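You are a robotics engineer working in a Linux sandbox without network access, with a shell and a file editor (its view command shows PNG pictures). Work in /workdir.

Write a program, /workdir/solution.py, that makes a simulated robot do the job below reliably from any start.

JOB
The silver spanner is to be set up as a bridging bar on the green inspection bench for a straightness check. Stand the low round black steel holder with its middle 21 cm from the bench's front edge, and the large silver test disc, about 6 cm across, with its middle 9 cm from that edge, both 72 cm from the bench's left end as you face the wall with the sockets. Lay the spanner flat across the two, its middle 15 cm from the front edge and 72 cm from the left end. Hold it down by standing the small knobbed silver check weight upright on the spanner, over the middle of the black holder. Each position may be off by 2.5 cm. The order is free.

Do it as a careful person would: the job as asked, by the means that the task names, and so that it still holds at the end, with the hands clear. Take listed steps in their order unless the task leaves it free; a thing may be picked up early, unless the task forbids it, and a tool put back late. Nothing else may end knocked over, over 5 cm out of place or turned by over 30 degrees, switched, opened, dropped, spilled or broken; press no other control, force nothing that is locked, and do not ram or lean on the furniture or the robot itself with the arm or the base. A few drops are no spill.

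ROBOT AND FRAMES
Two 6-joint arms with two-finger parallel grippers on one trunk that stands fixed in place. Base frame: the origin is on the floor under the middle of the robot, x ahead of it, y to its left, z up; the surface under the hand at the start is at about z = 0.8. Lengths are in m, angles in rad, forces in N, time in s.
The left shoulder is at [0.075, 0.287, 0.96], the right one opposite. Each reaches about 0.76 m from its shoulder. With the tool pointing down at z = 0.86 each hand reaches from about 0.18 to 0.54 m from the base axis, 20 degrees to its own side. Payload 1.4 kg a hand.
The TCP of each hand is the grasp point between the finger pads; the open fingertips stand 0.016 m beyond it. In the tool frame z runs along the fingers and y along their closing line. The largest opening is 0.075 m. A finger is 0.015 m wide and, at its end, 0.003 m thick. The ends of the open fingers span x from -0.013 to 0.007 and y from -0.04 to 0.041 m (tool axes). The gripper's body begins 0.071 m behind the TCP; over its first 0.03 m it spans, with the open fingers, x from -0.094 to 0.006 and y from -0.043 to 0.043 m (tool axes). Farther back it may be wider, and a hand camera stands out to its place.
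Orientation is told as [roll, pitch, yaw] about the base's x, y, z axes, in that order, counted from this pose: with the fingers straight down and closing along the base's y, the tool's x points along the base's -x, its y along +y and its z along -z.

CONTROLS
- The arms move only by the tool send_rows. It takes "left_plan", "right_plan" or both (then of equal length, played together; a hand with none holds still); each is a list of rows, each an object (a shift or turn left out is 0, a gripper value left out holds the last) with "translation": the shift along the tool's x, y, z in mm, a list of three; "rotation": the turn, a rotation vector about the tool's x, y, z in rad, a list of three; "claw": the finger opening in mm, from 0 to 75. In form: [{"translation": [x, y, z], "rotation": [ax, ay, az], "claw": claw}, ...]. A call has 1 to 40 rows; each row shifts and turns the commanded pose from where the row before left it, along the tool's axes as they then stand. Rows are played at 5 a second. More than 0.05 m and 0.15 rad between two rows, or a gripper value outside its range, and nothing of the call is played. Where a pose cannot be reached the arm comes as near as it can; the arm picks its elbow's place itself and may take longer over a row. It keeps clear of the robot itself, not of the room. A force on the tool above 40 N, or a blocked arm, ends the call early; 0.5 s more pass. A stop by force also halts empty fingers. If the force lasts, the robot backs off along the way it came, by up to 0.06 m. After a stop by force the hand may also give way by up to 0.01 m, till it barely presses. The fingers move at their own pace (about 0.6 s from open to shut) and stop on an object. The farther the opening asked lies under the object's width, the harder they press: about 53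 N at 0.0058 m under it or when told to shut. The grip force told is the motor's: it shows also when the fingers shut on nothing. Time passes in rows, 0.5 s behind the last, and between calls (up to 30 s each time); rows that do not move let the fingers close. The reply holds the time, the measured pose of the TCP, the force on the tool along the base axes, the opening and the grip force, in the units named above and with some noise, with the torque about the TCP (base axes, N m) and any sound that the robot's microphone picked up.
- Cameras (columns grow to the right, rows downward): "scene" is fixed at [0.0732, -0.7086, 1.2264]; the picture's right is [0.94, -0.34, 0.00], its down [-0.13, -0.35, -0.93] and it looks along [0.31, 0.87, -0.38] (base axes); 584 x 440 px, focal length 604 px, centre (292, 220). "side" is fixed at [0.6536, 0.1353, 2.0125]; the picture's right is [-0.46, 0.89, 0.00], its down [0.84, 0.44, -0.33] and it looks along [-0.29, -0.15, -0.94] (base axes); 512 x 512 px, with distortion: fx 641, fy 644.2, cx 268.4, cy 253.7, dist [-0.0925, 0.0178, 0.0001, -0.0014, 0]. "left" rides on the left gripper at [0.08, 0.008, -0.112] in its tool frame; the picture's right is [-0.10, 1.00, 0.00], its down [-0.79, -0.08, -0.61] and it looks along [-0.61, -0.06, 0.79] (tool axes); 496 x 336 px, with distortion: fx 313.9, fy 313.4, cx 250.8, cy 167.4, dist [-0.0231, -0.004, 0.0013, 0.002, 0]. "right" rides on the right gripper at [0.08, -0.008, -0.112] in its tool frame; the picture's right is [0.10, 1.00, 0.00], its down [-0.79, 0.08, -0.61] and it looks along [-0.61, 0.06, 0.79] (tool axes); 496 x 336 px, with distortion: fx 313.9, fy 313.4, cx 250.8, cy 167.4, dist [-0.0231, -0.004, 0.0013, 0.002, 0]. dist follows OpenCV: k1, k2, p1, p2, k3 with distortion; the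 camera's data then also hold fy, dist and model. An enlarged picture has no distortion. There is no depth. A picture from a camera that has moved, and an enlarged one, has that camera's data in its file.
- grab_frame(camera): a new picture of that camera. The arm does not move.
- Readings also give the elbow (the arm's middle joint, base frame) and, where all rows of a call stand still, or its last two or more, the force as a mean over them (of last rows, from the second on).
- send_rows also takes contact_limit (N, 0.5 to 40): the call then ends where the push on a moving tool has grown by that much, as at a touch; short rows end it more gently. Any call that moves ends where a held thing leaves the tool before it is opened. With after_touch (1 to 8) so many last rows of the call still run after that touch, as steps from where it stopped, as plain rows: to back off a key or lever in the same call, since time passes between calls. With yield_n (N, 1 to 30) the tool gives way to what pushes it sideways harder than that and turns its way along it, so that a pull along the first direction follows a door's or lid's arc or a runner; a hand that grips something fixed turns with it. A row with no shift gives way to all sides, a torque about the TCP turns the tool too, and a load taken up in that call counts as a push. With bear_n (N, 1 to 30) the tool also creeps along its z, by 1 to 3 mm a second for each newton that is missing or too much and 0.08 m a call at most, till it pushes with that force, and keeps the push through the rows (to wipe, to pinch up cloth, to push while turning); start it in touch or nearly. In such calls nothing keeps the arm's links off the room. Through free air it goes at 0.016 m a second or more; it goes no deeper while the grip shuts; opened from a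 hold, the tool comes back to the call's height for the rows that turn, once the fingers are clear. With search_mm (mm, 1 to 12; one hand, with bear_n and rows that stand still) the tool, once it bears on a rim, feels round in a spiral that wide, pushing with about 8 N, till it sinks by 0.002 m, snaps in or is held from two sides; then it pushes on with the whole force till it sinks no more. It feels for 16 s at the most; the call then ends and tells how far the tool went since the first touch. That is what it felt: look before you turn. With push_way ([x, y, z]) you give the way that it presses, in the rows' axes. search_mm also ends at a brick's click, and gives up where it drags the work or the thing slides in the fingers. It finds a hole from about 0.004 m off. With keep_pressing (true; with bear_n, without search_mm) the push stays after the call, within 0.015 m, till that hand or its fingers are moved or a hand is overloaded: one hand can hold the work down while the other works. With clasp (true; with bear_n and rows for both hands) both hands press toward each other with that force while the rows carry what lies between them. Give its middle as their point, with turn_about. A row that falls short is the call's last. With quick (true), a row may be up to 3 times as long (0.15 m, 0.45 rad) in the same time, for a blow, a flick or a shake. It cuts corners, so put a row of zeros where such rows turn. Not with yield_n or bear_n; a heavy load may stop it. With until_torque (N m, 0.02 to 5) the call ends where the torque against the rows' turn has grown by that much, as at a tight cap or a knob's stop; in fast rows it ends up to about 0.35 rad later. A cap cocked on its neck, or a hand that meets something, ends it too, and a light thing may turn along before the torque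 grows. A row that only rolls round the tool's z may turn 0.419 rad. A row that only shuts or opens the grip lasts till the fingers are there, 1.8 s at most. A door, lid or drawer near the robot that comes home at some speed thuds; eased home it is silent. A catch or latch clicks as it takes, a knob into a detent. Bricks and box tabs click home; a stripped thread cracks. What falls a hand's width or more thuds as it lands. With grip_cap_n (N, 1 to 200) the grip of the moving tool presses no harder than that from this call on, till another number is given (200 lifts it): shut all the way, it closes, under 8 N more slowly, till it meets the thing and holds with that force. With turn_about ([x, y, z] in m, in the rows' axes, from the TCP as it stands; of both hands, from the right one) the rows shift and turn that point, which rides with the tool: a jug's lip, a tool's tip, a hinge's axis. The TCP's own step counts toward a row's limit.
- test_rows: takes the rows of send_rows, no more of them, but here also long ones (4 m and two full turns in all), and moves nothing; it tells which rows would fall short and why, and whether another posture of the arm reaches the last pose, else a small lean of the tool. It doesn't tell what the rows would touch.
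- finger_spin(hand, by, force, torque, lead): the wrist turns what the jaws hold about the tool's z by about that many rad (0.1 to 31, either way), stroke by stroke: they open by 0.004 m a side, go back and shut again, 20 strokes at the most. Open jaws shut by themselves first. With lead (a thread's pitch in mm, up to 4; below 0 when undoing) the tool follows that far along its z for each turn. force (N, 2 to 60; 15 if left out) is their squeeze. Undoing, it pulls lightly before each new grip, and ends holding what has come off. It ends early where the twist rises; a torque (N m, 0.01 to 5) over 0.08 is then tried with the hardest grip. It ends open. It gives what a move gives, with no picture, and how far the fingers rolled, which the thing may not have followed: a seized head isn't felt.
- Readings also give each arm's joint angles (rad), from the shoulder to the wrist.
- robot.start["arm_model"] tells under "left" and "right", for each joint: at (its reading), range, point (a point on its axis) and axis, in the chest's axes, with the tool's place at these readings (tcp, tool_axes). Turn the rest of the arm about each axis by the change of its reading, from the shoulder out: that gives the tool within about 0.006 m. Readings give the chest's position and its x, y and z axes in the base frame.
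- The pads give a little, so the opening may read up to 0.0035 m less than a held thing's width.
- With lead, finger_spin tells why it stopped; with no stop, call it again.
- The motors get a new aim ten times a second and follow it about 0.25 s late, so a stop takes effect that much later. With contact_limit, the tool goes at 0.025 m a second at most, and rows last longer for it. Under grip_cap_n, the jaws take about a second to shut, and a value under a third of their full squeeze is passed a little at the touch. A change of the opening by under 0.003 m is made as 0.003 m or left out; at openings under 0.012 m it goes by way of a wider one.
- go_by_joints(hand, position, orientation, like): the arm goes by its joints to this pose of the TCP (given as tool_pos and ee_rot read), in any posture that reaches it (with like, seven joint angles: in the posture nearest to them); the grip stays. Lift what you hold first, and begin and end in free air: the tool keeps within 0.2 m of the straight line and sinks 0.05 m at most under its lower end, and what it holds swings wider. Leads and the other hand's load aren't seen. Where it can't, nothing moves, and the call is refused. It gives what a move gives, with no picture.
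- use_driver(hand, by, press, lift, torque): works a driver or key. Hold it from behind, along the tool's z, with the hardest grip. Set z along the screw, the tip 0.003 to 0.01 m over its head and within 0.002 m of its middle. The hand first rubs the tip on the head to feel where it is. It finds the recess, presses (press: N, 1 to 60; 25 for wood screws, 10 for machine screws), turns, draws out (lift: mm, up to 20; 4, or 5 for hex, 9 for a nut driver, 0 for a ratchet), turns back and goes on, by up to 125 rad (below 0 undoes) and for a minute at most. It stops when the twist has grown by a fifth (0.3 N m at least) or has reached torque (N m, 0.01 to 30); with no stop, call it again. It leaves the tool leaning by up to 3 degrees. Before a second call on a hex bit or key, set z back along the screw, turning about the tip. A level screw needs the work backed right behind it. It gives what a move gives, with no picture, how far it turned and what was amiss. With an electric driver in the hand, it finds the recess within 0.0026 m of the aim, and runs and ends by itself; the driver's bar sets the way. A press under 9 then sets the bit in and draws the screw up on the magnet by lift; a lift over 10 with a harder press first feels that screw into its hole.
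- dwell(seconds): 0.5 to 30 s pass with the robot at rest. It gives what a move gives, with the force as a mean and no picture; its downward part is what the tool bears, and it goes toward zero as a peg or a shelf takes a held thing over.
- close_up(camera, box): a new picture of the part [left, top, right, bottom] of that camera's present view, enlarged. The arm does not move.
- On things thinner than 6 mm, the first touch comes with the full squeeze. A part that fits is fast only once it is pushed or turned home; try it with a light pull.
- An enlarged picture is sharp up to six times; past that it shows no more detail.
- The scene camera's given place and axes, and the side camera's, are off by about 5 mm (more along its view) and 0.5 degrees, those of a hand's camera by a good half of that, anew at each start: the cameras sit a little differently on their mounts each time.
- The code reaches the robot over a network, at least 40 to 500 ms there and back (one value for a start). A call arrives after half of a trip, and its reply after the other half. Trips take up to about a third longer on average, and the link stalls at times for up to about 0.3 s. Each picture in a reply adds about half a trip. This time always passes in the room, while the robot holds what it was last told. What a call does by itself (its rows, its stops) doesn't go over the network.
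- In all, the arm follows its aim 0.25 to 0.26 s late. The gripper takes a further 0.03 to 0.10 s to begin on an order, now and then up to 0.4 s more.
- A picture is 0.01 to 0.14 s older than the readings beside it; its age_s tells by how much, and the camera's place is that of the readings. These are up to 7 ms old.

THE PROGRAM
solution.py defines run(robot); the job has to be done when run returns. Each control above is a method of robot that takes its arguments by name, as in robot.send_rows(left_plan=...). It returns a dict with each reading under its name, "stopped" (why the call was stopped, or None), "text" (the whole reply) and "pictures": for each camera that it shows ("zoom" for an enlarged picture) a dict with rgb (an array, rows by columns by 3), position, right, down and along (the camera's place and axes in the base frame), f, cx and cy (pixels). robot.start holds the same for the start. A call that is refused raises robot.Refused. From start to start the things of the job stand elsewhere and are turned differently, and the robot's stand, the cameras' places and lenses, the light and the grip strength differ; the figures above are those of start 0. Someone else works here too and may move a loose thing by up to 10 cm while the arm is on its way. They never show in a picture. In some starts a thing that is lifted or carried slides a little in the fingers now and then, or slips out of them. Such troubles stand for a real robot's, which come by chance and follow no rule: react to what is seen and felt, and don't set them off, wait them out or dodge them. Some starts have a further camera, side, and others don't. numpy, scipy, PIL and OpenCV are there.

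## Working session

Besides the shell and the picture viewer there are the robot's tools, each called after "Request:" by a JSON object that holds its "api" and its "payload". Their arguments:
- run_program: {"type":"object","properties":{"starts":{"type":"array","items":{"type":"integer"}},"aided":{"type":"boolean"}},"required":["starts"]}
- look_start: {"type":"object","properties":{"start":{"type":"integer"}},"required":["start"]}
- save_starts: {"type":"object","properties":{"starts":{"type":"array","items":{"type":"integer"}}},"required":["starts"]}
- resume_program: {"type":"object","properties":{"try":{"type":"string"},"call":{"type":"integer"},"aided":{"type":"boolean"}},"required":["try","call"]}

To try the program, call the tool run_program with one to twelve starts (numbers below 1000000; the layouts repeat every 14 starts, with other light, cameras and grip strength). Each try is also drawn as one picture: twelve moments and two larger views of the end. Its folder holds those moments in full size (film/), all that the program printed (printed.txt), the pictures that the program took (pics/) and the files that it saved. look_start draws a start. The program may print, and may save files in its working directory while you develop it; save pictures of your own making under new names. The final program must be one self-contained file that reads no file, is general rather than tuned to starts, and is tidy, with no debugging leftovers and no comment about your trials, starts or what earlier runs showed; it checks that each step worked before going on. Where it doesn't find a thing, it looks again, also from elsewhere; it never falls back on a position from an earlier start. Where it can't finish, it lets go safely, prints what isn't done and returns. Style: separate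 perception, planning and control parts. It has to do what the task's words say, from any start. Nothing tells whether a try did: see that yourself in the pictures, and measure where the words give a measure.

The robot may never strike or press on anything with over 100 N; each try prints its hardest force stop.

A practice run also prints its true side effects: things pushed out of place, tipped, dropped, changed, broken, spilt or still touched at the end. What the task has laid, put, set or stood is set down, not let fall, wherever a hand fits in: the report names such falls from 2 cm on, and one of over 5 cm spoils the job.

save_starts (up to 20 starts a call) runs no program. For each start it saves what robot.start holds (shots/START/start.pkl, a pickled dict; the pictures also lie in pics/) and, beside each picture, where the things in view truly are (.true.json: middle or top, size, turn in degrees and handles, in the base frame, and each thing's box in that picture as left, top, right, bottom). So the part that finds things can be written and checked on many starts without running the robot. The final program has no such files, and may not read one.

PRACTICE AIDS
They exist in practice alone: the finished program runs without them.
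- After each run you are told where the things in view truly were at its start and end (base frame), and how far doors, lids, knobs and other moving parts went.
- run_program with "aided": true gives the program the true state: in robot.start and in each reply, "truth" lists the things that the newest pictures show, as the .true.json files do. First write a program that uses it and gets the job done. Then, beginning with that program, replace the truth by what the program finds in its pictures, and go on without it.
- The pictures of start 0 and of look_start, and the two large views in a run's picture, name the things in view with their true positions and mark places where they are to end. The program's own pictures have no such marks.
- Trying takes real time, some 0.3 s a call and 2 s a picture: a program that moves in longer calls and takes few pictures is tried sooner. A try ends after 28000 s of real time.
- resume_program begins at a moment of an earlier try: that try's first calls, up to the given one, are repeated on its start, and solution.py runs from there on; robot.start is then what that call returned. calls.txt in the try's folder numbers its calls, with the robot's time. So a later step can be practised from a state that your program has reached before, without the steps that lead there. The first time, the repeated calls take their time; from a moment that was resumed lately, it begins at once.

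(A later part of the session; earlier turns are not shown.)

Request:
{"api": "run_program", "payload": {"starts": [100,101,102,103,104,105,106], "aided": false}}

```text
start 100: the program ran to its end; ended at 292 s after 235 calls; force stops 0; side effects: none; picture: runs/024_start100/film.png
truly, at the start (base frame, m): threaded bolt holder middle [0.592, -0.047, 0.809], turned 148.0 degrees; inspection bench front top [0.42, -0.1, 0.8], turned -90.0 degrees; hardness test block middle [0.588, -0.164, 0.807], turned 93.0 degrees; spanner middle [0.476, 0.176, 0.804], turned 0.0 degrees; check weight middle [0.371, -0.162, 0.818], turned 125.0 degrees; m-sixteen hex nut middle [0.622, 0.451, 0.81], turned -67.0 degrees; bare steel zero plate middle [0.61, 0.348, 0.807], turned -83.0 degrees; m-twenty-four gauged nut middle [0.68, -0.195, 0.855], turned -90.0 degrees; m-sixteen hex nut middle [0.622, 0.513, 0.81], turned -54.0 degrees; m-twenty gauged nut middle [0.68, -0.12, 0.854], turned -90.0 degrees; m-sixteen hex nut middle [0.622, 0.575, 0.81], turned -38.0 degrees; sample tray middle [0.65, 0.513, 0.812], turned -90.0 degrees; sorting tray middle [0.67, -0.39, 0.815], turned -90.0 degrees; m-sixteen gauged nut middle [0.68, -0.045, 0.853], turned -90.0 degrees; m-sixteen hex nut middle [0.678, 0.451, 0.81], turned -55.0 degrees; m-sixteen hex nut middle [0.678, 0.513, 0.81], turned -67.0 degrees
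truly, at the end (base frame, m): threaded bolt holder middle [0.496, -0.103, 0.809], turned 145.0 degrees; inspection bench front top [0.42, -0.1, 0.8], turned -90.0 degrees; hardness test block middle [0.371, -0.101, 0.807], turned 97.0 degrees; spanner middle [0.432, -0.102, 0.82], turned 0.0 degrees; check weight middle [0.496, -0.102, 0.841], turned 125.0 degrees; m-sixteen hex nut middle [0.622, 0.513, 0.81], turned -54.0 degrees; m-sixteen hex nut middle [0.622, 0.451, 0.81], turned -67.0 degrees; m-sixteen hex nut middle [0.622, 0.575, 0.81], turned -38.0 degrees; bare steel zero plate middle [0.61, 0.348, 0.807], turned -83.0 degrees; sample tray middle [0.65, 0.513, 0.812], turned -90.0 degrees; sorting tray middle [0.67, -0.39, 0.815], turned -90.0 degrees; m-sixteen hex nut middle [0.678, 0.513, 0.81], turned -67.0 degrees; m-sixteen hex bolt middle [0.67, -0.58, 0.813], turned -170.0 degrees; m-sixteen hex nut middle [0.678, 0.451, 0.81], turned -55.0 degrees
truly, parts that move: coating thickness gauge power switch turns from 0 (shut) to 90 (open) degrees: 0 at the start, 0 to 0 on the way, 0 at the end; coating thickness gauge zero button slides from 0 (shut) to 4 (open) mm: -0 at the start, -0 to -0 on the way, -0 at the end; torque checker power switch turns from 0 (shut) to 90 (open) degrees: 0 at the start, 0 to 0 on the way, 0 at the end; torque checker clear button slides from 0 (shut) to 4 (open) mm: -0 at the start, -0 to -0 on the way, -0 at the end
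The bridging bar is set up.

start 101: the program ran to its end; ended at 340 s after 249 calls; force stops 0; side effects: none; picture: runs/024_start101/film.png
truly, at the start (base frame, m): threaded bolt holder middle [0.596, -0.083, 0.809], turned -167.0 degrees; inspection bench front top [0.42, -0.05, 0.8], turned -90.0 degrees; hardness test block middle [0.593, -0.188, 0.807], turned -79.0 degrees; spanner middle [0.404, 0.188, 0.804], turned 0.0 degrees; check weight middle [0.34, -0.179, 0.818], turned 78.0 degrees; m-twenty-four gauged nut middle [0.68, -0.145, 0.855], turned -90.0 degrees; m-twenty gauged nut middle [0.68, -0.07, 0.854], turned -90.0 degrees; m-sixteen gauged nut middle [0.68, 0.005, 0.853], turned -90.0 degrees
truly, at the end (base frame, m): threaded bolt holder middle [0.496, -0.052, 0.809], turned -153.0 degrees; inspection bench front top [0.42, -0.05, 0.8], turned -90.0 degrees; hardness test block middle [0.374, -0.05, 0.807], turned -52.0 degrees; spanner middle [0.429, -0.051, 0.82], turned -1.0 degrees; check weight middle [0.495, -0.051, 0.841], turned 86.0 degrees; m-sixteen hex nut middle [0.664, 0.53, 0.81], turned -54.0 degrees; m-sixteen hex nut middle [0.664, 0.468, 0.81], turned -67.0 degrees; m-sixteen hex nut middle [0.664, 0.592, 0.81], turned -38.0 degrees; bare steel zero plate middle [0.652, 0.365, 0.807], turned -83.0 degrees; m-sixteen hex bolt middle [0.67, -0.53, 0.813], turned -170.0 degrees
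truly, parts that move: torque wrench head turns from 0 (shut) to 14 (open) degrees: 0 at the start, 0 to 0 on the way, 0 at the end; coating thickness gauge zero button slides from 0 (shut) to 4 (open) mm: -0 at the start, -0 to -0 on the way, -0 at the end; coating thickness gauge power switch turns from 0 (shut) to 90 (open) degrees: 0 at the start, 0 to 0 on the way, 0 at the end; torque checker power switch turns from 0 (shut) to 90 (open) degrees: 0 at the start, 0 to 0 on the way, 0 at the end; torque checker clear button slides from 0 (shut) to 4 (open) mm: -0 at the start, -0 to -0 on the way, -0 at the end; demagnetiser power switch turns from 0 (shut) to 90 (open) degrees: 0 at the start, 0 to 0 on the way, 0 at the end
The bridging bar is set up.

start 102: the program ran to its end; ended at 300 s after 222 calls; force stops 0; side effects: none; picture: runs/024_start102/film.png
truly, at the start (base frame, m): threaded bolt holder middle [0.624, 0.06, 0.809], turned 133.0 degrees; inspection bench front top [0.42, -0.05, 0.8], turned -90.0 degrees; hardness test block middle [0.582, -0.068, 0.807], turned 153.0 degrees; spanner middle [0.438, 0.157, 0.804], turned 0.0 degrees; check weight middle [0.324, -0.123, 0.818], turned -89.0 degrees; bare steel zero plate middle [0.61, 0.384, 0.807], turned -83.0 degrees; m-sixteen hex nut middle [0.622, 0.487, 0.81], turned -67.0 degrees; m-sixteen hex nut middle [0.622, 0.549, 0.81], turned -54.0 degrees; sample tray middle [0.65, 0.549, 0.812], turned -90.0 degrees; m-sixteen hex nut middle [0.678, 0.487, 0.81], turned -55.0 degrees
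truly, at the end (base frame, m): threaded bolt holder middle [0.496, -0.053, 0.809], turned 117.0 degrees; inspection bench front top [0.42, -0.05, 0.8], turned -90.0 degrees; hardness test block middle [0.371, -0.047, 0.807], turned 168.0 degrees; spanner middle [0.431, -0.051, 0.82], turned -2.0 degrees; check weight middle [0.497, -0.053, 0.841], turned -93.0 degrees; torque wrench head middle [0.35, -0.756, 0.807], turned to 0.0 degrees (shut 0.0, open 14.0); m-sixteen hex bolt middle [0.67, -0.53, 0.813], turned -170.0 degrees; sorting tray middle [0.67, -0.53, 0.815], turned -90.0 degrees; sorting tray middle [0.67, -0.34, 0.815], turned -90.0 degrees
truly, parts that move: torque wrench head turns from 0 (shut) to 14 (open) degrees: 0 at the start, 0 to 0 on the way, 0 at the end; demagnetiser power switch turns from 0 (shut) to 90 (open) degrees: 0 at the start, 0 to 0 on the way, 0 at the end; coating thickness gauge power switch turns from 0 (shut) to 90 (open) degrees: 0 at the start, 0 to 0 on the way, 0 at the end; coating thickness gauge zero button slides from 0 (shut) to 4 (open) mm: -0 at the start, -0 to -0 on the way, -0 at the end; torque checker power switch turns from 0 (shut) to 90 (open) degrees: 0 at the start, 0 to 0 on the way, 0 at the end; torque checker clear button slides from 0 (shut) to 4 (open) mm: -0 at the start, -0 to -0 on the way, -0 at the end
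The bridging bar is set up.

start 103: the program ran to its end; ended at 284 s after 204 calls; force stops 0; side effects: none; picture: runs/024_start103/film.png
truly, at the start (base frame, m): threaded bolt holder middle [0.625, -0.05, 0.809], turned -41.0 degrees; inspection bench front top [0.47, -0.1, 0.8], turned -90.0 degrees; hardness test block middle [0.663, -0.245, 0.807], turned -60.0 degrees; spanner middle [0.493, 0.022, 0.804], turned 0.0 degrees; check weight middle [0.409, -0.315, 0.818], turned -158.0 degrees; m-twenty-four gauged nut middle [0.73, -0.195, 0.855], turned -90.0 degrees
truly, at the end (base frame, m): threaded bolt holder middle [0.55, -0.104, 0.809], turned -38.0 degrees; inspection bench front top [0.47, -0.1, 0.8], turned -90.0 degrees; hardness test block middle [0.423, -0.1, 0.807], turned -22.0 degrees; spanner middle [0.487, -0.101, 0.82], turned -1.0 degrees; check weight middle [0.553, -0.101, 0.841], turned -149.0 degrees; m-sixteen hex nut middle [0.672, 0.52, 0.81], turned -38.0 degrees; m-sixteen hex nut middle [0.672, 0.458, 0.81], turned -54.0 degrees; m-sixteen hex nut middle [0.672, 0.396, 0.81], turned -67.0 degrees; sample tray middle [0.7, 0.458, 0.812], turned -90.0 degrees
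truly, parts that move: coating thickness gauge power switch turns from 0 (shut) to 90 (open) degrees: 0 at the start, 0 to 0 on the way, 0 at the end; coating thickness gauge zero button slides from 0 (shut) to 4 (open) mm: -0 at the start, -0 to -0 on the way, -0 at the end; torque checker power switch turns from 0 (shut) to 90 (open) degrees: 0 at the start, 0 to 0 on the way, 0 at the end; torque checker clear button slides from 0 (shut) to 4 (open) mm: -0 at the start, -0 to -0 on the way, -0 at the end; torque checker hexagon turns from 0 (shut) to 12 (open) degrees: 0 at the start, 0 to 0 on the way, 0 at the end
The bridging bar is set up.

start 104: the program ran to its end; ended at 342 s after 255 calls; force stops 0; side effects: none; picture: runs/024_start104/film.png
truly, at the start (base frame, m): threaded bolt holder middle [0.679, 0.038, 0.809], turned -13.0 degrees; inspection bench front top [0.47, -0.1, 0.8], turned -90.0 degrees; hardness test block middle [0.653, -0.182, 0.807], turned -142.0 degrees; spanner middle [0.539, 0.098, 0.804], turned 0.0 degrees; check weight middle [0.425, -0.194, 0.818], turned 29.0 degrees; m-sixteen test stud middle [0.74, 0.122, 0.933], turned -90.0 degrees; m-sixteen test stud middle [0.74, 0.192, 0.933], turned -90.0 degrees
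truly, at the end (base frame, m): threaded bolt holder middle [0.547, -0.107, 0.809], turned -10.0 degrees; inspection bench front top [0.47, -0.1, 0.8], turned -90.0 degrees; hardness test block middle [0.423, -0.101, 0.807], turned -140.0 degrees; spanner middle [0.479, -0.105, 0.82], turned -3.0 degrees; check weight middle [0.547, -0.11, 0.841], turned 20.0 degrees; torque wrench head middle [0.4, -0.806, 0.807], turned to 0.0 degrees (shut 0.0, open 14.0); m-sixteen hex nut middle [0.672, 0.45, 0.81], turned -67.0 degrees
truly, parts that move: torque wrench head turns from 0 (shut) to 14 (open) degrees: 0 at the start, 0 to 0 on the way, 0 at the end; coating thickness gauge power switch turns from 0 (shut) to 90 (open) degrees: 0 at the start, 0 to 0 on the way, 0 at the end; height comparator plunger switch turns from 0 (shut) to 90 (open) degrees: 0 at the start, 0 to 0 on the way, 0 at the end; coating thickness gauge zero button slides from 0 (shut) to 4 (open) mm: -0 at the start, -0 to -0 on the way, -0 at the end; torque checker power switch turns from 0 (shut) to 90 (open) degrees: 0 at the start, 0 to 0 on the way, 0 at the end; demagnetiser power switch turns from 0 (shut) to 90 (open) degrees: 0 at the start, 0 to 0 on the way, 0 at the end; torque checker clear button slides from 0 (shut) to 4 (open) mm: -0 at the start, -0 to -0 on the way, -0 at the end
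the left arm did not finish a move: stopped in row 1 (left hand): the held thing left the tool; the commanded pose is now the measured one; looking again
the spanner is not where it was seen; looking again
The bridging bar is set up.

start 105: the program ran to its end; ended at 444 s after 271 calls; force stops 0; side effects: none; picture: runs/024_start105/film.png
truly, at the start (base frame, m): threaded bolt holder middle [0.54, 0.006, 0.809], turned -35.0 degrees; inspection bench front top [0.37, -0.1, 0.8], turned -90.0 degrees; hardness test block middle [0.568, -0.15, 0.807], turned 176.0 degrees; spanner middle [0.379, 0.101, 0.804], turned 0.0 degrees; check weight middle [0.255, -0.129, 0.818], turned 20.0 degrees; m-twenty gauged nut middle [0.63, -0.12, 0.854], turned -90.0 degrees; m-twenty-four gauged nut middle [0.63, -0.195, 0.855], turned -90.0 degrees; m-sixteen test stud middle [0.64, 0.119, 0.933], turned -90.0 degrees; m-sixteen gauged nut middle [0.63, -0.045, 0.853], turned -90.0 degrees; m-sixteen test stud middle [0.64, 0.189, 0.933], turned -90.0 degrees; m-sixteen test stud middle [0.64, 0.259, 0.933], turned -90.0 degrees; stud rack middle [0.64, 0.189, 0.834], turned -90.0 degrees; bare steel zero plate middle [0.56, 0.344, 0.807], turned -83.0 degrees
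truly, at the end (base frame, m): threaded bolt holder middle [0.443, -0.101, 0.809], turned -49.0 degrees; inspection bench front top [0.37, -0.1, 0.8], turned -90.0 degrees; hardness test block middle [0.324, -0.095, 0.807], turned -138.0 degrees; spanner middle [0.377, -0.099, 0.82], turned -3.0 degrees; check weight middle [0.44, -0.101, 0.841], turned 8.0 degrees; m-sixteen hex nut middle [0.572, 0.447, 0.81], turned -67.0 degrees; bare steel zero plate middle [0.56, 0.344, 0.807], turned -83.0 degrees; sample tray middle [0.6, 0.509, 0.812], turned -90.0 degrees; sorting tray middle [0.62, -0.39, 0.815], turned -90.0 degrees; m-sixteen hex nut middle [0.628, 0.447, 0.81], turned -55.0 degrees; torque wrench head middle [0.3, -0.806, 0.807], turned to 0.0 degrees (shut 0.0, open 14.0); m-sixteen hex bolt middle [0.62, -0.58, 0.813], turned -170.0 degrees; sorting tray middle [0.62, -0.58, 0.815], turned -90.0 degrees; gauge block middle [0.64, 0.344, 0.81], turned -90.0 degrees; m-sixteen test stud middle [0.64, 0.259, 0.933], turned -90.0 degrees
truly, parts that move: torque wrench head turns from 0 (shut) to 14 (open) degrees: 0 at the start, 0 to 0 on the way, 0 at the end; coating thickness gauge power switch turns from 0 (shut) to 90 (open) degrees: 0 at the start, 0 to 0 on the way, 0 at the end; coating thickness gauge zero button slides from 0 (shut) to 4 (open) mm: -0 at the start, -0 to -0 on the way, -0 at the end; torque checker power switch turns from 0 (shut) to 90 (open) degrees: 0 at the start, 0 to 0 on the way, 0 at the end
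the left arm did not finish a move: stopped in row 4 (left hand): the held thing left the tool; the commanded pose is now the measured one; looking again
the weight is not properly in the fingers; looking again
The bridging bar is set up.

start 106: the program ran to its end; ended at 259 s after 197 calls; force stops 0; side effects: none; picture: runs/024_start106/film.png
truly, at the start (base frame, m): threaded bolt holder middle [0.563, -0.121, 0.809], turned -4.0 degrees; inspection bench front top [0.42, -0.1, 0.8], turned -90.0 degrees; hardness test block middle [0.554, -0.205, 0.807], turned -7.0 degrees; spanner middle [0.494, 0.126, 0.804], turned 0.0 degrees; check weight middle [0.331, -0.163, 0.818], turned 125.0 degrees; m-twenty-four gauged nut middle [0.68, -0.195, 0.855], turned -90.0 degrees; m-twenty gauged nut middle [0.68, -0.12, 0.854], turned -90.0 degrees; m-sixteen gauged nut middle [0.68, -0.045, 0.853], turned -90.0 degrees; m-sixteen test stud middle [0.71, 0.09, 0.933], turned -90.0 degrees
truly, at the end (base frame, m): threaded bolt holder middle [0.497, -0.101, 0.809], turned -6.0 degrees; inspection bench front top [0.42, -0.1, 0.8], turned -90.0 degrees; hardness test block middle [0.369, -0.101, 0.807], turned 1.0 degrees; spanner middle [0.432, -0.103, 0.82], turned 1.0 degrees; check weight middle [0.495, -0.102, 0.841], turned 118.0 degrees; torque wrench head middle [0.35, -0.806, 0.807], turned to 0.0 degrees (shut 0.0, open 14.0); sorting tray middle [0.67, -0.39, 0.815], turned -90.0 degrees; bare steel zero plate middle [0.63, 0.315, 0.807], turned -83.0 degrees; m-sixteen hex bolt middle [0.67, -0.58, 0.813], turned -170.0 degrees
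truly, parts that move: torque wrench head turns from 0 (shut) to 14 (open) degrees: 0 at the start, 0 to 0 on the way, 0 at the end; coating thickness gauge zero button slides from 0 (shut) to 4 (open) mm: -0 at the start, -0 to -0 on the way, -0 at the end; coating thickness gauge power switch turns from 0 (shut) to 90 (open) degrees: 0 at the start, 0 to 0 on the way, 0 at the end; torque checker power switch turns from 0 (shut) to 90 (open) degrees: 0 at the start, 0 to 0 on the way, 0 at the end
The bridging bar is set up.
```

View /workdir/runs/024_start105/film.png

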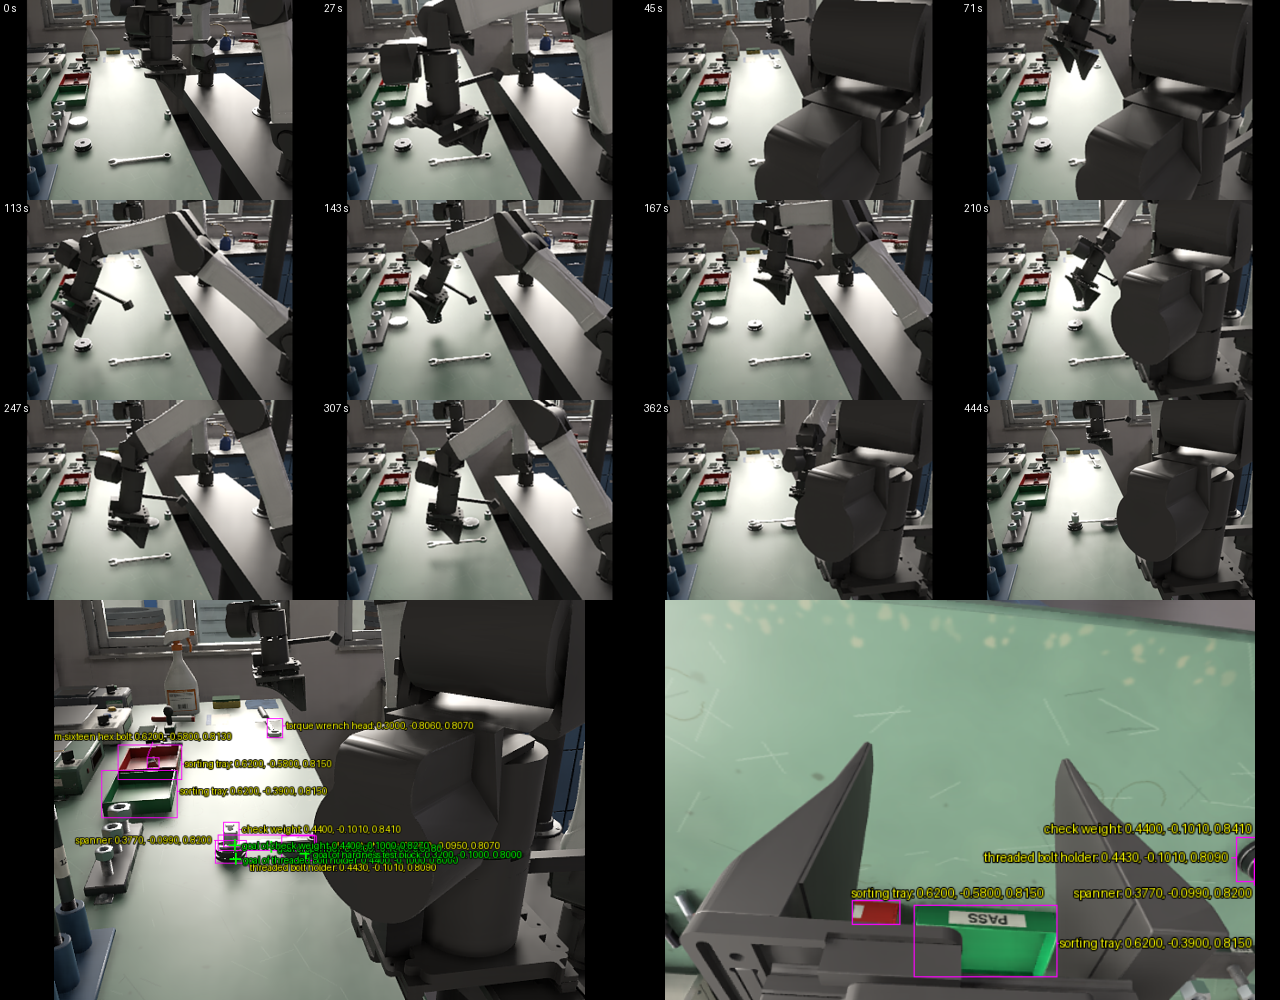

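View /workdir/runs/024_start104/film.png

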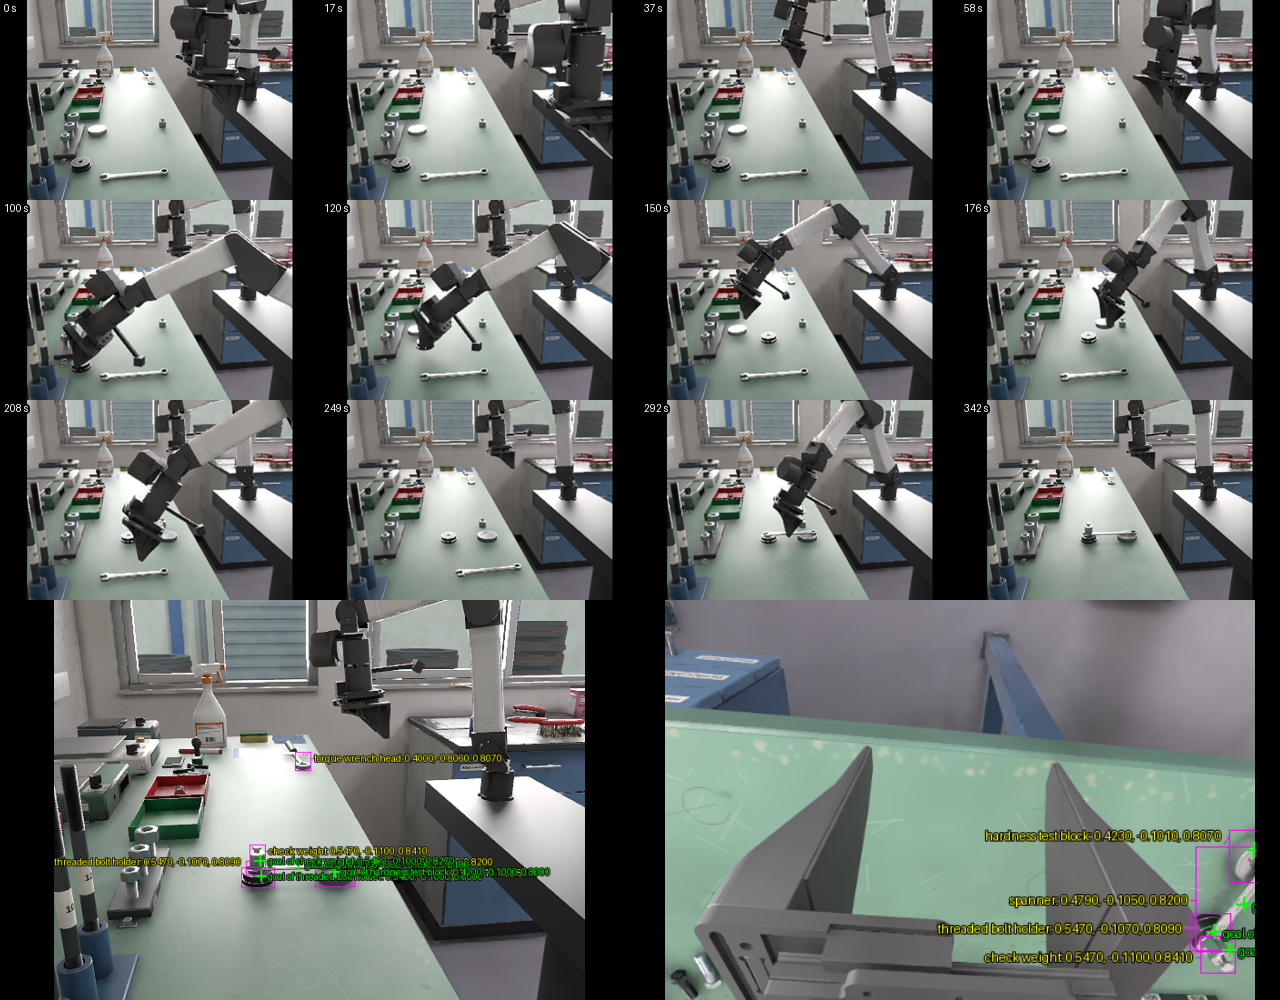

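Request:
{"api": "run_program", "payload": {"starts": [107,108,109,110,111,112,113], "aided": false}}

```text
start 107: the program ran to its end; ended at 431 s after 317 calls; force stops 0; side effects: none; picture: runs/025_start107/film.png
truly, at the start (base frame, m): threaded bolt holder middle [0.493, 0.012, 0.809], turned -142.0 degrees; inspection bench front top [0.37, -0.05, 0.8], turned -90.0 degrees; hardness test block middle [0.57, -0.205, 0.807], turned 179.0 degrees; spanner middle [0.341, 0.181, 0.804], turned 0.0 degrees; check weight middle [0.287, -0.146, 0.818], turned 106.0 degrees; m-twenty-four gauged nut middle [0.63, -0.145, 0.855], turned -90.0 degrees; m-twenty gauged nut middle [0.63, -0.07, 0.854], turned -90.0 degrees; m-sixteen gauged nut middle [0.63, 0.005, 0.853], turned -90.0 degrees; sorting tray middle [0.62, -0.34, 0.815], turned -90.0 degrees; m-sixteen test stud middle [0.68, 0.14, 0.933], turned -90.0 degrees; m-sixteen test stud middle [0.68, 0.21, 0.933], turned -90.0 degrees
truly, at the end (base frame, m): threaded bolt holder middle [0.446, -0.055, 0.809], turned -151.0 degrees; inspection bench front top [0.37, -0.05, 0.8], turned -90.0 degrees; hardness test block middle [0.322, -0.047, 0.807], turned -69.0 degrees; spanner middle [0.382, -0.05, 0.82], turned -3.0 degrees; check weight middle [0.446, -0.055, 0.841], turned 138.0 degrees; m-sixteen hex nut middle [0.612, 0.468, 0.81], turned -67.0 degrees; m-sixteen hex nut middle [0.612, 0.53, 0.81], turned -54.0 degrees; m-sixteen hex bolt middle [0.62, -0.53, 0.813], turned -170.0 degrees; sorting tray middle [0.62, -0.53, 0.815], turned -90.0 degrees; bare steel zero plate middle [0.6, 0.365, 0.807], turned -83.0 degrees; sorting tray middle [0.62, -0.34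, 0.815], turned -90.0 degrees; sample tray middle [0.64, 0.53, 0.812], turned -90.0 degrees; m-sixteen hex nut middle [0.668, 0.468, 0.81], turned -55.0 degrees; m-sixteen hex nut middle [0.668, 0.53, 0.81], turned -67.0 degrees; m-twelve hex bolt middle [0.585, -0.697, 0.808], turned 97.0 degrees; m-sixteen hex nut middle [0.668, 0.592, 0.81], turned -81.0 degrees
truly, parts that move: demagnetiser power switch turns from 0 (shut) to 90 (open) degrees: 0 at the start, 0 to 0 on the way, 0 at the end; coating thickness gauge power switch turns from 0 (shut) to 90 (open) degrees: 0 at the start, 0 to 0 on the way, 0 at the end; coating thickness gauge zero button slides from 0 (shut) to 4 (open) mm: -0 at the start, -0 to -0 on the way, -0 at the end; torque checker power switch turns from 0 (shut) to 90 (open) degrees: 0 at the start, 0 to 0 on the way, 0 at the end; torque checker clear button slides from 0 (shut) to 4 (open) mm: -0 at the start, -0 to -0 on the way, -0 at the end; torque wrench head turns from 0 (shut) to 14 (open) degrees: 0 at the start, 0 to 0 on the way, 0 at the end
the right arm does not reach; looking again
The bridging bar is set up.

start 108: the program ran to its end; ended at 303 s after 209 calls; force stops 0; side effects: none; picture: runs/025_start108/film.png
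truly, at the start (base frame, m): threaded bolt holder middle [0.59, 0.043, 0.809], turned 77.0 degrees; inspection bench front top [0.42, -0.05, 0.8], turned -90.0 degrees; hardness test block middle [0.584, -0.12, 0.807], turned 44.0 degrees; spanner middle [0.447, 0.086, 0.804], turned 0.0 degrees; check weight middle [0.327, -0.181, 0.818], turned 114.0 degrees; m-sixteen test stud middle [0.69, 0.17, 0.933], turned -90.0 degrees; m-sixteen test stud middle [0.69, 0.24, 0.933], turned -90.0 degrees; m-twenty-four gauged nut middle [0.68, -0.145, 0.855], turned -90.0 degrees; m-twenty gauged nut middle [0.68, -0.07, 0.854], turned -90.0 degrees; m-sixteen gauged nut middle [0.68, 0.005, 0.853], turned -90.0 degrees; m-sixteen test stud middle [0.69, 0.31, 0.933], turned -90.0 degrees; stud rack middle [0.69, 0.24, 0.834], turned -90.0 degrees; bare steel zero plate middle [0.61, 0.395, 0.807], turned -83.0 degrees
truly, at the end (base frame, m): threaded bolt holder middle [0.494, -0.055, 0.809], turned 64.0 degrees; inspection bench front top [0.42, -0.05, 0.8], turned -90.0 degrees; hardness test block middle [0.371, -0.053, 0.807], turned 64.0 degrees; spanner middle [0.428, -0.054, 0.82], turned 0.0 degrees; check weight middle [0.494, -0.052, 0.841], turned 120.0 degrees; m-sixteen hex nut middle [0.622, 0.498, 0.81], turned -67.0 degrees; m-sixteen hex nut middle [0.622, 0.56, 0.81], turned -54.0 degrees; bare steel zero plate middle [0.61, 0.395, 0.807], turned -83.0 degrees; m-sixteen hex nut middle [0.622, 0.622, 0.81], turned -38.0 degrees; sample tray middle [0.65, 0.56, 0.812], turned -90.0 degrees; m-sixteen hex nut middle [0.678, 0.498, 0.81], turned -55.0 degrees; sorting tray middle [0.67, -0.53, 0.815], turned -90.0 degrees; m-sixteen hex nut middle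 [0.678, 0.56, 0.81], turned -67.0 degrees
truly, parts that move: coating thickness gauge power switch turns from 0 (shut) to 90 (open) degrees: 0 at the start, 0 to 0 on the way, 0 at the end; coating thickness gauge zero button slides from 0 (shut) to 4 (open) mm: -0 at the start, -0 to -0 on the way, -0 at the end; torque checker power switch turns from 0 (shut) to 90 (open) degrees: 0 at the start, 0 to 0 on the way, 0 at the end
The bridging bar is set up.

start 109: the program ran to its end; ended at 360 s after 257 calls; force stops 0; side effects: none; picture: runs/025_start109/film.png
truly, at the start (base frame, m): threaded bolt holder middle [0.576, 0.012, 0.809], turned -169.0 degrees; inspection bench front top [0.42, -0.05, 0.8], turned -90.0 degrees; hardness test block middle [0.603, -0.1, 0.807], turned -2.0 degrees; spanner middle [0.385, 0.271, 0.804], turned 0.0 degrees; check weight middle [0.315, -0.154, 0.818], turned 134.0 degrees; bare steel zero plate middle [0.61, 0.394, 0.807], turned -83.0 degrees; m-sixteen hex nut middle [0.622, 0.497, 0.81], turned -67.0 degrees; m-sixteen hex nut middle [0.622, 0.559, 0.81], turned -54.0 degrees; m-twenty-four gauged nut middle [0.68, -0.145, 0.855], turned -90.0 degrees; m-twenty gauged nut middle [0.68, -0.07, 0.854], turned -90.0 degrees; m-sixteen hex nut middle [0.622, 0.621, 0.81], turned -38.0 degrees; sample tray middle [0.65, 0.559, 0.812], turned -90.0 degrees; m-sixteen gauged nut middle [0.68, 0.005, 0.853], turned -90.0 degrees
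truly, at the end (base frame, m): threaded bolt holder middle [0.495, -0.055, 0.809], turned 172.0 degrees; inspection bench front top [0.42, -0.05, 0.8], turned -90.0 degrees; hardness test block middle [0.37, -0.054, 0.807], turned 12.0 degrees; spanner middle [0.431, -0.054, 0.82], turned 1.0 degrees; check weight middle [0.495, -0.054, 0.841], turned 133.0 degrees; torque wrench head middle [0.35, -0.756, 0.807], turned to 0.0 degrees (shut 0.0, open 14.0); m-sixteen hex nut middle [0.622, 0.497, 0.81], turned -67.0 degrees; m-sixteen hex nut middle [0.622, 0.559, 0.81], turned -54.0 degrees; bare steel zero plate middle [0.61, 0.394, 0.807], turned -83.0 degrees; m-sixteen hex nut middle [0.622, 0.621, 0.81], turned -38.0 degrees; sample tray middle [0.65, 0.559, 0.812], turned -90.0 degrees; m-sixteen hex bolt middle [0.67, -0.53, 0.813], turned -170.0 degrees; sorting tray middle [0.67, -0.53, 0.815], turned -90.0 degrees; sorting tray middle [0.67, -0.34, 0.815], turned -90.0 degrees; m-sixteen hex nut middle [0.678, 0.497, 0.81], turned -55.0 degrees
truly, parts that move: torque wrench head turns from 0 (shut) to 14 (open) degrees: 0 at the start, 0 to 0 on the way, 0 at the end; coating thickness gauge power switch turns from 0 (shut) to 90 (open) degrees: 0 at the start, 0 to 0 on the way, 0 at the end; coating thickness gauge zero button slides from 0 (shut) to 4 (open) mm: -0 at the start, -0 to -0 on the way, -0 at the end; torque checker power switch turns from 0 (shut) to 90 (open) degrees: 0 at the start, 0 to 0 on the way, 0 at the end
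the right arm did not finish a move: stopped in row 1 (right hand): the held thing left the tool; the commanded pose is now the measured one; looking again
the right arm did not finish a move: stopped in row 1 (right hand): the held thing left the tool; the commanded pose is now the measured one; looking again
The bridging bar is set up.

start 110: the program ran to its end; ended at 375 s after 266 calls; force stops 0; side effects: none; picture: runs/025_start110/film.png
truly, at the start (base frame, m): threaded bolt holder middle [0.616, 0.066, 0.809], turned -81.0 degrees; inspection bench front top [0.47, 0.0, 0.8], turned -90.0 degrees; hardness test block middle [0.607, -0.102, 0.807], turned 66.0 degrees; spanner middle [0.462, 0.132, 0.804], turned 0.0 degrees; check weight middle [0.399, -0.159, 0.818], turned 67.0 degrees; m-sixteen test stud middle [0.74, 0.226, 0.933], turned -90.0 degrees; m-sixteen gauged nut middle [0.73, 0.055, 0.853], turned -90.0 degrees
truly, at the end (base frame, m): threaded bolt holder middle [0.543, -0.003, 0.809], turned -149.0 degrees; inspection bench front top [0.47, 0.0, 0.8], turned -90.0 degrees; hardness test block middle [0.423, 0.003, 0.807], turned 89.0 degrees; spanner middle [0.478, 0.0, 0.82], turned -2.0 degrees; check weight middle [0.541, -0.001, 0.841], turned 80.0 degrees; torque wrench head middle [0.4, -0.706, 0.807], turned to 0.0 degrees (shut 0.0, open 14.0); bare steel zero plate middle [0.66, 0.451, 0.807], turned -83.0 degrees; m-sixteen hex nut middle [0.672, 0.554, 0.81], turned -67.0 degrees
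truly, parts that move: torque wrench head turns from 0 (shut) to 14 (open) degrees: 0 at the start, 0 to 0 on the way, 0 at the end; coating thickness gauge power switch turns from 0 (shut) to 90 (open) degrees: 0 at the start, 0 to 0 on the way, 0 at the end; coating thickness gauge zero button slides from 0 (shut) to 4 (open) mm: -0 at the start, -0 to -0 on the way, -0 at the end; torque checker power switch turns from 0 (shut) to 90 (open) degrees: 0 at the start, 0 to 0 on the way, 0 at the end; demagnetiser power switch turns from 0 (shut) to 90 (open) degrees: 0 at the start, 0 to 0 on the way, 0 at the end; torque checker hexagon turns from 0 (shut) to 12 (open) degrees: 0 at the start, 0 to 0 on the way, 0 at the end
the left arm did not finish a move: stopped in row 4 (left hand): the held thing left the tool; the commanded pose is now the measured one; looking again
the weight is not properly in the fingers; looking again
The bridging bar is set up.

start 111: the program ran to its end; ended at 253 s after 206 calls; force stops 0; side effects: none; picture: runs/025_start111/film.png
truly, at the start (base frame, m): threaded bolt holder middle [0.573, -0.057, 0.809], turned -121.0 degrees; inspection bench front top [0.42, -0.1, 0.8], turned -90.0 degrees; hardness test block middle [0.546, -0.199, 0.807], turned -101.0 degrees; spanner middle [0.48, 0.057, 0.804], turned 0.0 degrees; check weight middle [0.388, -0.273, 0.818], turned 43.0 degrees; m-twenty-four gauged nut middle [0.68, -0.195, 0.855], turned -90.0 degrees; m-twenty gauged nut middle [0.68, -0.12, 0.854], turned -90.0 degrees; m-sixteen gauged nut middle [0.68, -0.045, 0.853], turned -90.0 degrees; sorting tray middle [0.67, -0.39, 0.815], turned -90.0 degrees
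truly, at the end (base frame, m): threaded bolt holder middle [0.497, -0.103, 0.809], turned -122.0 degrees; inspection bench front top [0.42, -0.1, 0.8], turned -90.0 degrees; hardness test block middle [0.37, -0.1, 0.807], turned -95.0 degrees; spanner middle [0.434, -0.102, 0.82], turned 0.0 degrees; check weight middle [0.499, -0.1, 0.841], turned 49.0 degrees; m-sixteen hex nut middle [0.658, 0.48, 0.81], turned -54.0 degrees; m-sixteen hex nut middle [0.658, 0.542, 0.81], turned -38.0 degrees; m-sixteen hex nut middle [0.658, 0.418, 0.81], turned -67.0 degrees; sorting tray middle [0.67, -0.39, 0.815], turned -90.0 degrees
truly, parts that move: demagnetiser power switch turns from 0 (shut) to 90 (open) degrees: 0 at the start, 0 to 0 on the way, 0 at the end; coating thickness gauge power switch turns from 0 (shut) to 90 (open) degrees: 0 at the start, 0 to 0 on the way, 0 at the end; coating thickness gauge zero button slides from 0 (shut) to 4 (open) mm: -0 at the start, -0 to -0 on the way, -0 at the end; torque checker power switch turns from 0 (shut) to 90 (open) degrees: 0 at the start, 0 to 0 on the way, 0 at the end
The bridging bar is set up.

start 112: the program ran to its end; ended at 306 s after 205 calls; force stops 0; side effects: none; picture: runs/025_start112/film.png
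truly, at the start (base frame, m): threaded bolt holder middle [0.573, -0.055, 0.809], turned -36.0 degrees; inspection bench front top [0.37, -0.05, 0.8], turned -90.0 degrees; hardness test block middle [0.496, -0.141, 0.807], turned -96.0 degrees; spanner middle [0.475, 0.092, 0.804], turned 0.0 degrees; check weight middle [0.369, -0.214, 0.818], turned 127.0 degrees; m-sixteen test stud middle [0.64, 0.113, 0.933], turned -90.0 degrees; m-sixteen gauged nut middle [0.63, 0.005, 0.853], turned -90.0 degrees; m-sixteen test stud middle [0.64, 0.183, 0.933], turned -90.0 degrees; m-twenty gauged nut middle [0.63, -0.07, 0.854], turned -90.0 degrees; m-sixteen test stud middle [0.64, 0.253, 0.933], turned -90.0 degrees; stud rack middle [0.64, 0.183, 0.834], turned -90.0 degrees; m-twenty-four gauged nut middle [0.63, -0.145, 0.855], turned -90.0 degrees; bare steel zero plate middle [0.56, 0.338, 0.807], turned -83.0 degrees
truly, at the end (base frame, m): threaded bolt holder middle [0.448, -0.046, 0.809], turned -28.0 degrees; inspection bench front top [0.37, -0.05, 0.8], turned -90.0 degrees; hardness test block middle [0.32, -0.047, 0.807], turned -75.0 degrees; spanner middle [0.382, -0.046, 0.82], turned 2.0 degrees; check weight middle [0.445, -0.044, 0.841], turned 129.0 degrees; torque wrench head middle [0.3, -0.756, 0.807], turned to 0.0 degrees (shut 0.0, open 14.0); bare steel zero plate middle [0.56, 0.338, 0.807], turned -83.0 degrees; m-sixteen hex bolt middle [0.62, -0.53, 0.813], turned -170.0 degrees; sorting tray middle [0.62, -0.53, 0.815], turned -90.0 degrees; sorting tray middle [0.62, -0.34, 0.815], turned -90.0 degrees; m-twelve hex bolt middle [0.585, -0.697, 0.808], turned 97.0 degrees; m-sixteen test stud middle [0.64, 0.253, 0.933],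 turned -90.0 degrees
truly, parts that move: torque wrench head turns from 0 (shut) to 14 (open) degrees: 0 at the start, 0 to 0 on the way, 0 at the end; demagnetiser power switch turns from 0 (shut) to 90 (open) degrees: 0 at the start, 0 to 0 on the way, 0 at the end; torque checker power switch turns from 0 (shut) to 90 (open) degrees: 0 at the start, 0 to 0 on the way, 0 at the end; coating thickness gauge zero button slides from 0 (shut) to 4 (open) mm: -0 at the start, -0 to -0 on the way, -0 at the end; coating thickness gauge power switch turns from 0 (shut) to 90 (open) degrees: 0 at the start, 0 to 0 on the way, 0 at the end
The bridging bar is set up.

start 113: the program ran to its end; ended at 307 s after 220 calls; force stops 0; side effects: none; picture: runs/025_start113/film.png
truly, at the start (base frame, m): threaded bolt holder middle [0.571, 0.034, 0.809], turned 122.0 degrees; inspection bench front top [0.42, -0.05, 0.8], turned -90.0 degrees; hardness test block middle [0.55, -0.158, 0.807], turned -89.0 degrees; spanner middle [0.423, 0.256, 0.804], turned 0.0 degrees; check weight middle [0.348, -0.15, 0.818], turned 21.0 degrees; m-twenty-four gauged nut middle [0.68, -0.145, 0.855], turned -90.0 degrees; m-twenty gauged nut middle [0.68, -0.07, 0.854], turned -90.0 degrees; m-sixteen gauged nut middle [0.68, 0.005, 0.853], turned -90.0 degrees
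truly, at the end (base frame, m): threaded bolt holder middle [0.493, -0.055, 0.809], turned 110.0 degrees; inspection bench front top [0.42, -0.05, 0.8], turned -90.0 degrees; hardness test block middle [0.369, -0.05, 0.807], turned -81.0 degrees; spanner middle [0.425, -0.052, 0.82], turned -1.0 degrees; check weight middle [0.493, -0.052, 0.841], turned 24.0 degrees; bare steel zero plate middle [0.61, 0.395, 0.807], turned -83.0 degrees; sample tray middle [0.65, 0.56, 0.812], turned -90.0 degrees; m-sixteen hex bolt middle [0.67, -0.53, 0.813], turned -170.0 degrees; sorting tray middle [0.67, -0.53, 0.815], turned -90.0 degrees; sorting tray middle [0.67, -0.34, 0.815], turned -90.0 degrees
truly, parts that move: coating thickness gauge power switch turns from 0 (shut) to 90 (open) degrees: 0 at the start, 0 to 0 on the way, 0 at the end; coating thickness gauge zero button slides from 0 (shut) to 4 (open) mm: -0 at the start, -0 to -0 on the way, -0 at the end; torque checker power switch turns from 0 (shut) to 90 (open) degrees: 0 at the start, 0 to 0 on the way, 0 at the end; torque checker clear button slides from 0 (shut) to 4 (open) mm: -0 at the start, -0 to -0 on the way, -0 at the end; demagnetiser power switch turns from 0 (shut) to 90 (open) degrees: 0 at the start, 0 to 0 on the way, 0 at the end
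the holder is not where it was seen; looking again
The bridging bar is set up.
```

```bash
cd /workdir && ls runs/025_start107 && cat runs/025_start107/printed.txt && head -c 1500 runs/025_start107/calls.txt; echo; wc -l runs/025_start107/calls.txt; ls runs/025_start107/pics | wc -l; cp solution.py bak/solution_final_a.py
```

```text
calls.txt
film
film.png
pics
printed.txt
solution.py
the right arm does not reach; looking again
The bridging bar is set up.
1 2.8 s send_rows
2 4.3 s send_rows
3 5.6 s dwell
4 5.7 s grab_frame
5 7.7 s send_rows
6 8.9 s dwell
7 9.1 s grab_frame
8 11.1 s send_rows
9 12.3 s dwell
10 12.5 s grab_frame
11 14.7 s send_rows
12 15.9 s dwell
13 16.1 s grab_frame
14 18.0 s send_rows
15 19.3 s dwell
16 19.5 s grab_frame
17 21.6 s send_rows
18 22.9 s dwell
19 23.1 s grab_frame
20 25.0 s send_rows
21 26.3 s dwell
22 26.5 s grab_frame
23 28.4 s send_rows
24 29.7 s dwell
25 29.9 s grab_frame
26 31.6 s send_rows
27 32.9 s dwell
28 33.0 s grab_frame
29 34.2 s send_rows
30 35.5 s dwell
31 35.6 s grab_frame
32 37.8 s send_rows
33 39.1 s dwell
34 39.2 s grab_frame
35 41.4 s send_rows
36 42.6 s dwell
37 42.8 s grab_frame
38 45.1 s send_rows
39 46.4 s dwell
40 46.6 s grab_frame
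41 48.6 s send_rows
42 49.9 s dwell
43 50.0 s grab_frame
44 52.6 s send_rows
45 53.8 s dwell
46 54.0 s grab_frame
47 56.0 s send_rows
48 57.2 s dwell
49 57.4 s grab_frame
50 59.3 s send_rows
51 60.6 s dwell
52 60.8 s grab_frame
53 62.8 s send_rows
54 64.0 s dwell
55 64.2 s grab_frame
56 90.7 s send_rows
57 95.4 s send_rows
58 96.6 s dwell
59 96.8 s grab_frame
60 98.8 s send_rows
61 99.8 s send_rows
62 100.7 s send_rows
63 102.0 s dwell
64 102.1 s grab_frame
65 103.7 s send_rows
66 104.6 s send_rows
67 105.8 s send_rows
68 107.6 s send_rows
69 108.9 s dwell
70 109.1 s grab_frame
71 110.7 s send_rows
72 112.0 s send_rows
73 113.2 s dwell
74 113.4 s grab_frame
75 114.6 s send_rows
76 115.7 s send_rows
77 116.8 s send_rows
78 118.0 s dwell
79 118.2 
317 runs/025_start107/calls.txt
144
```

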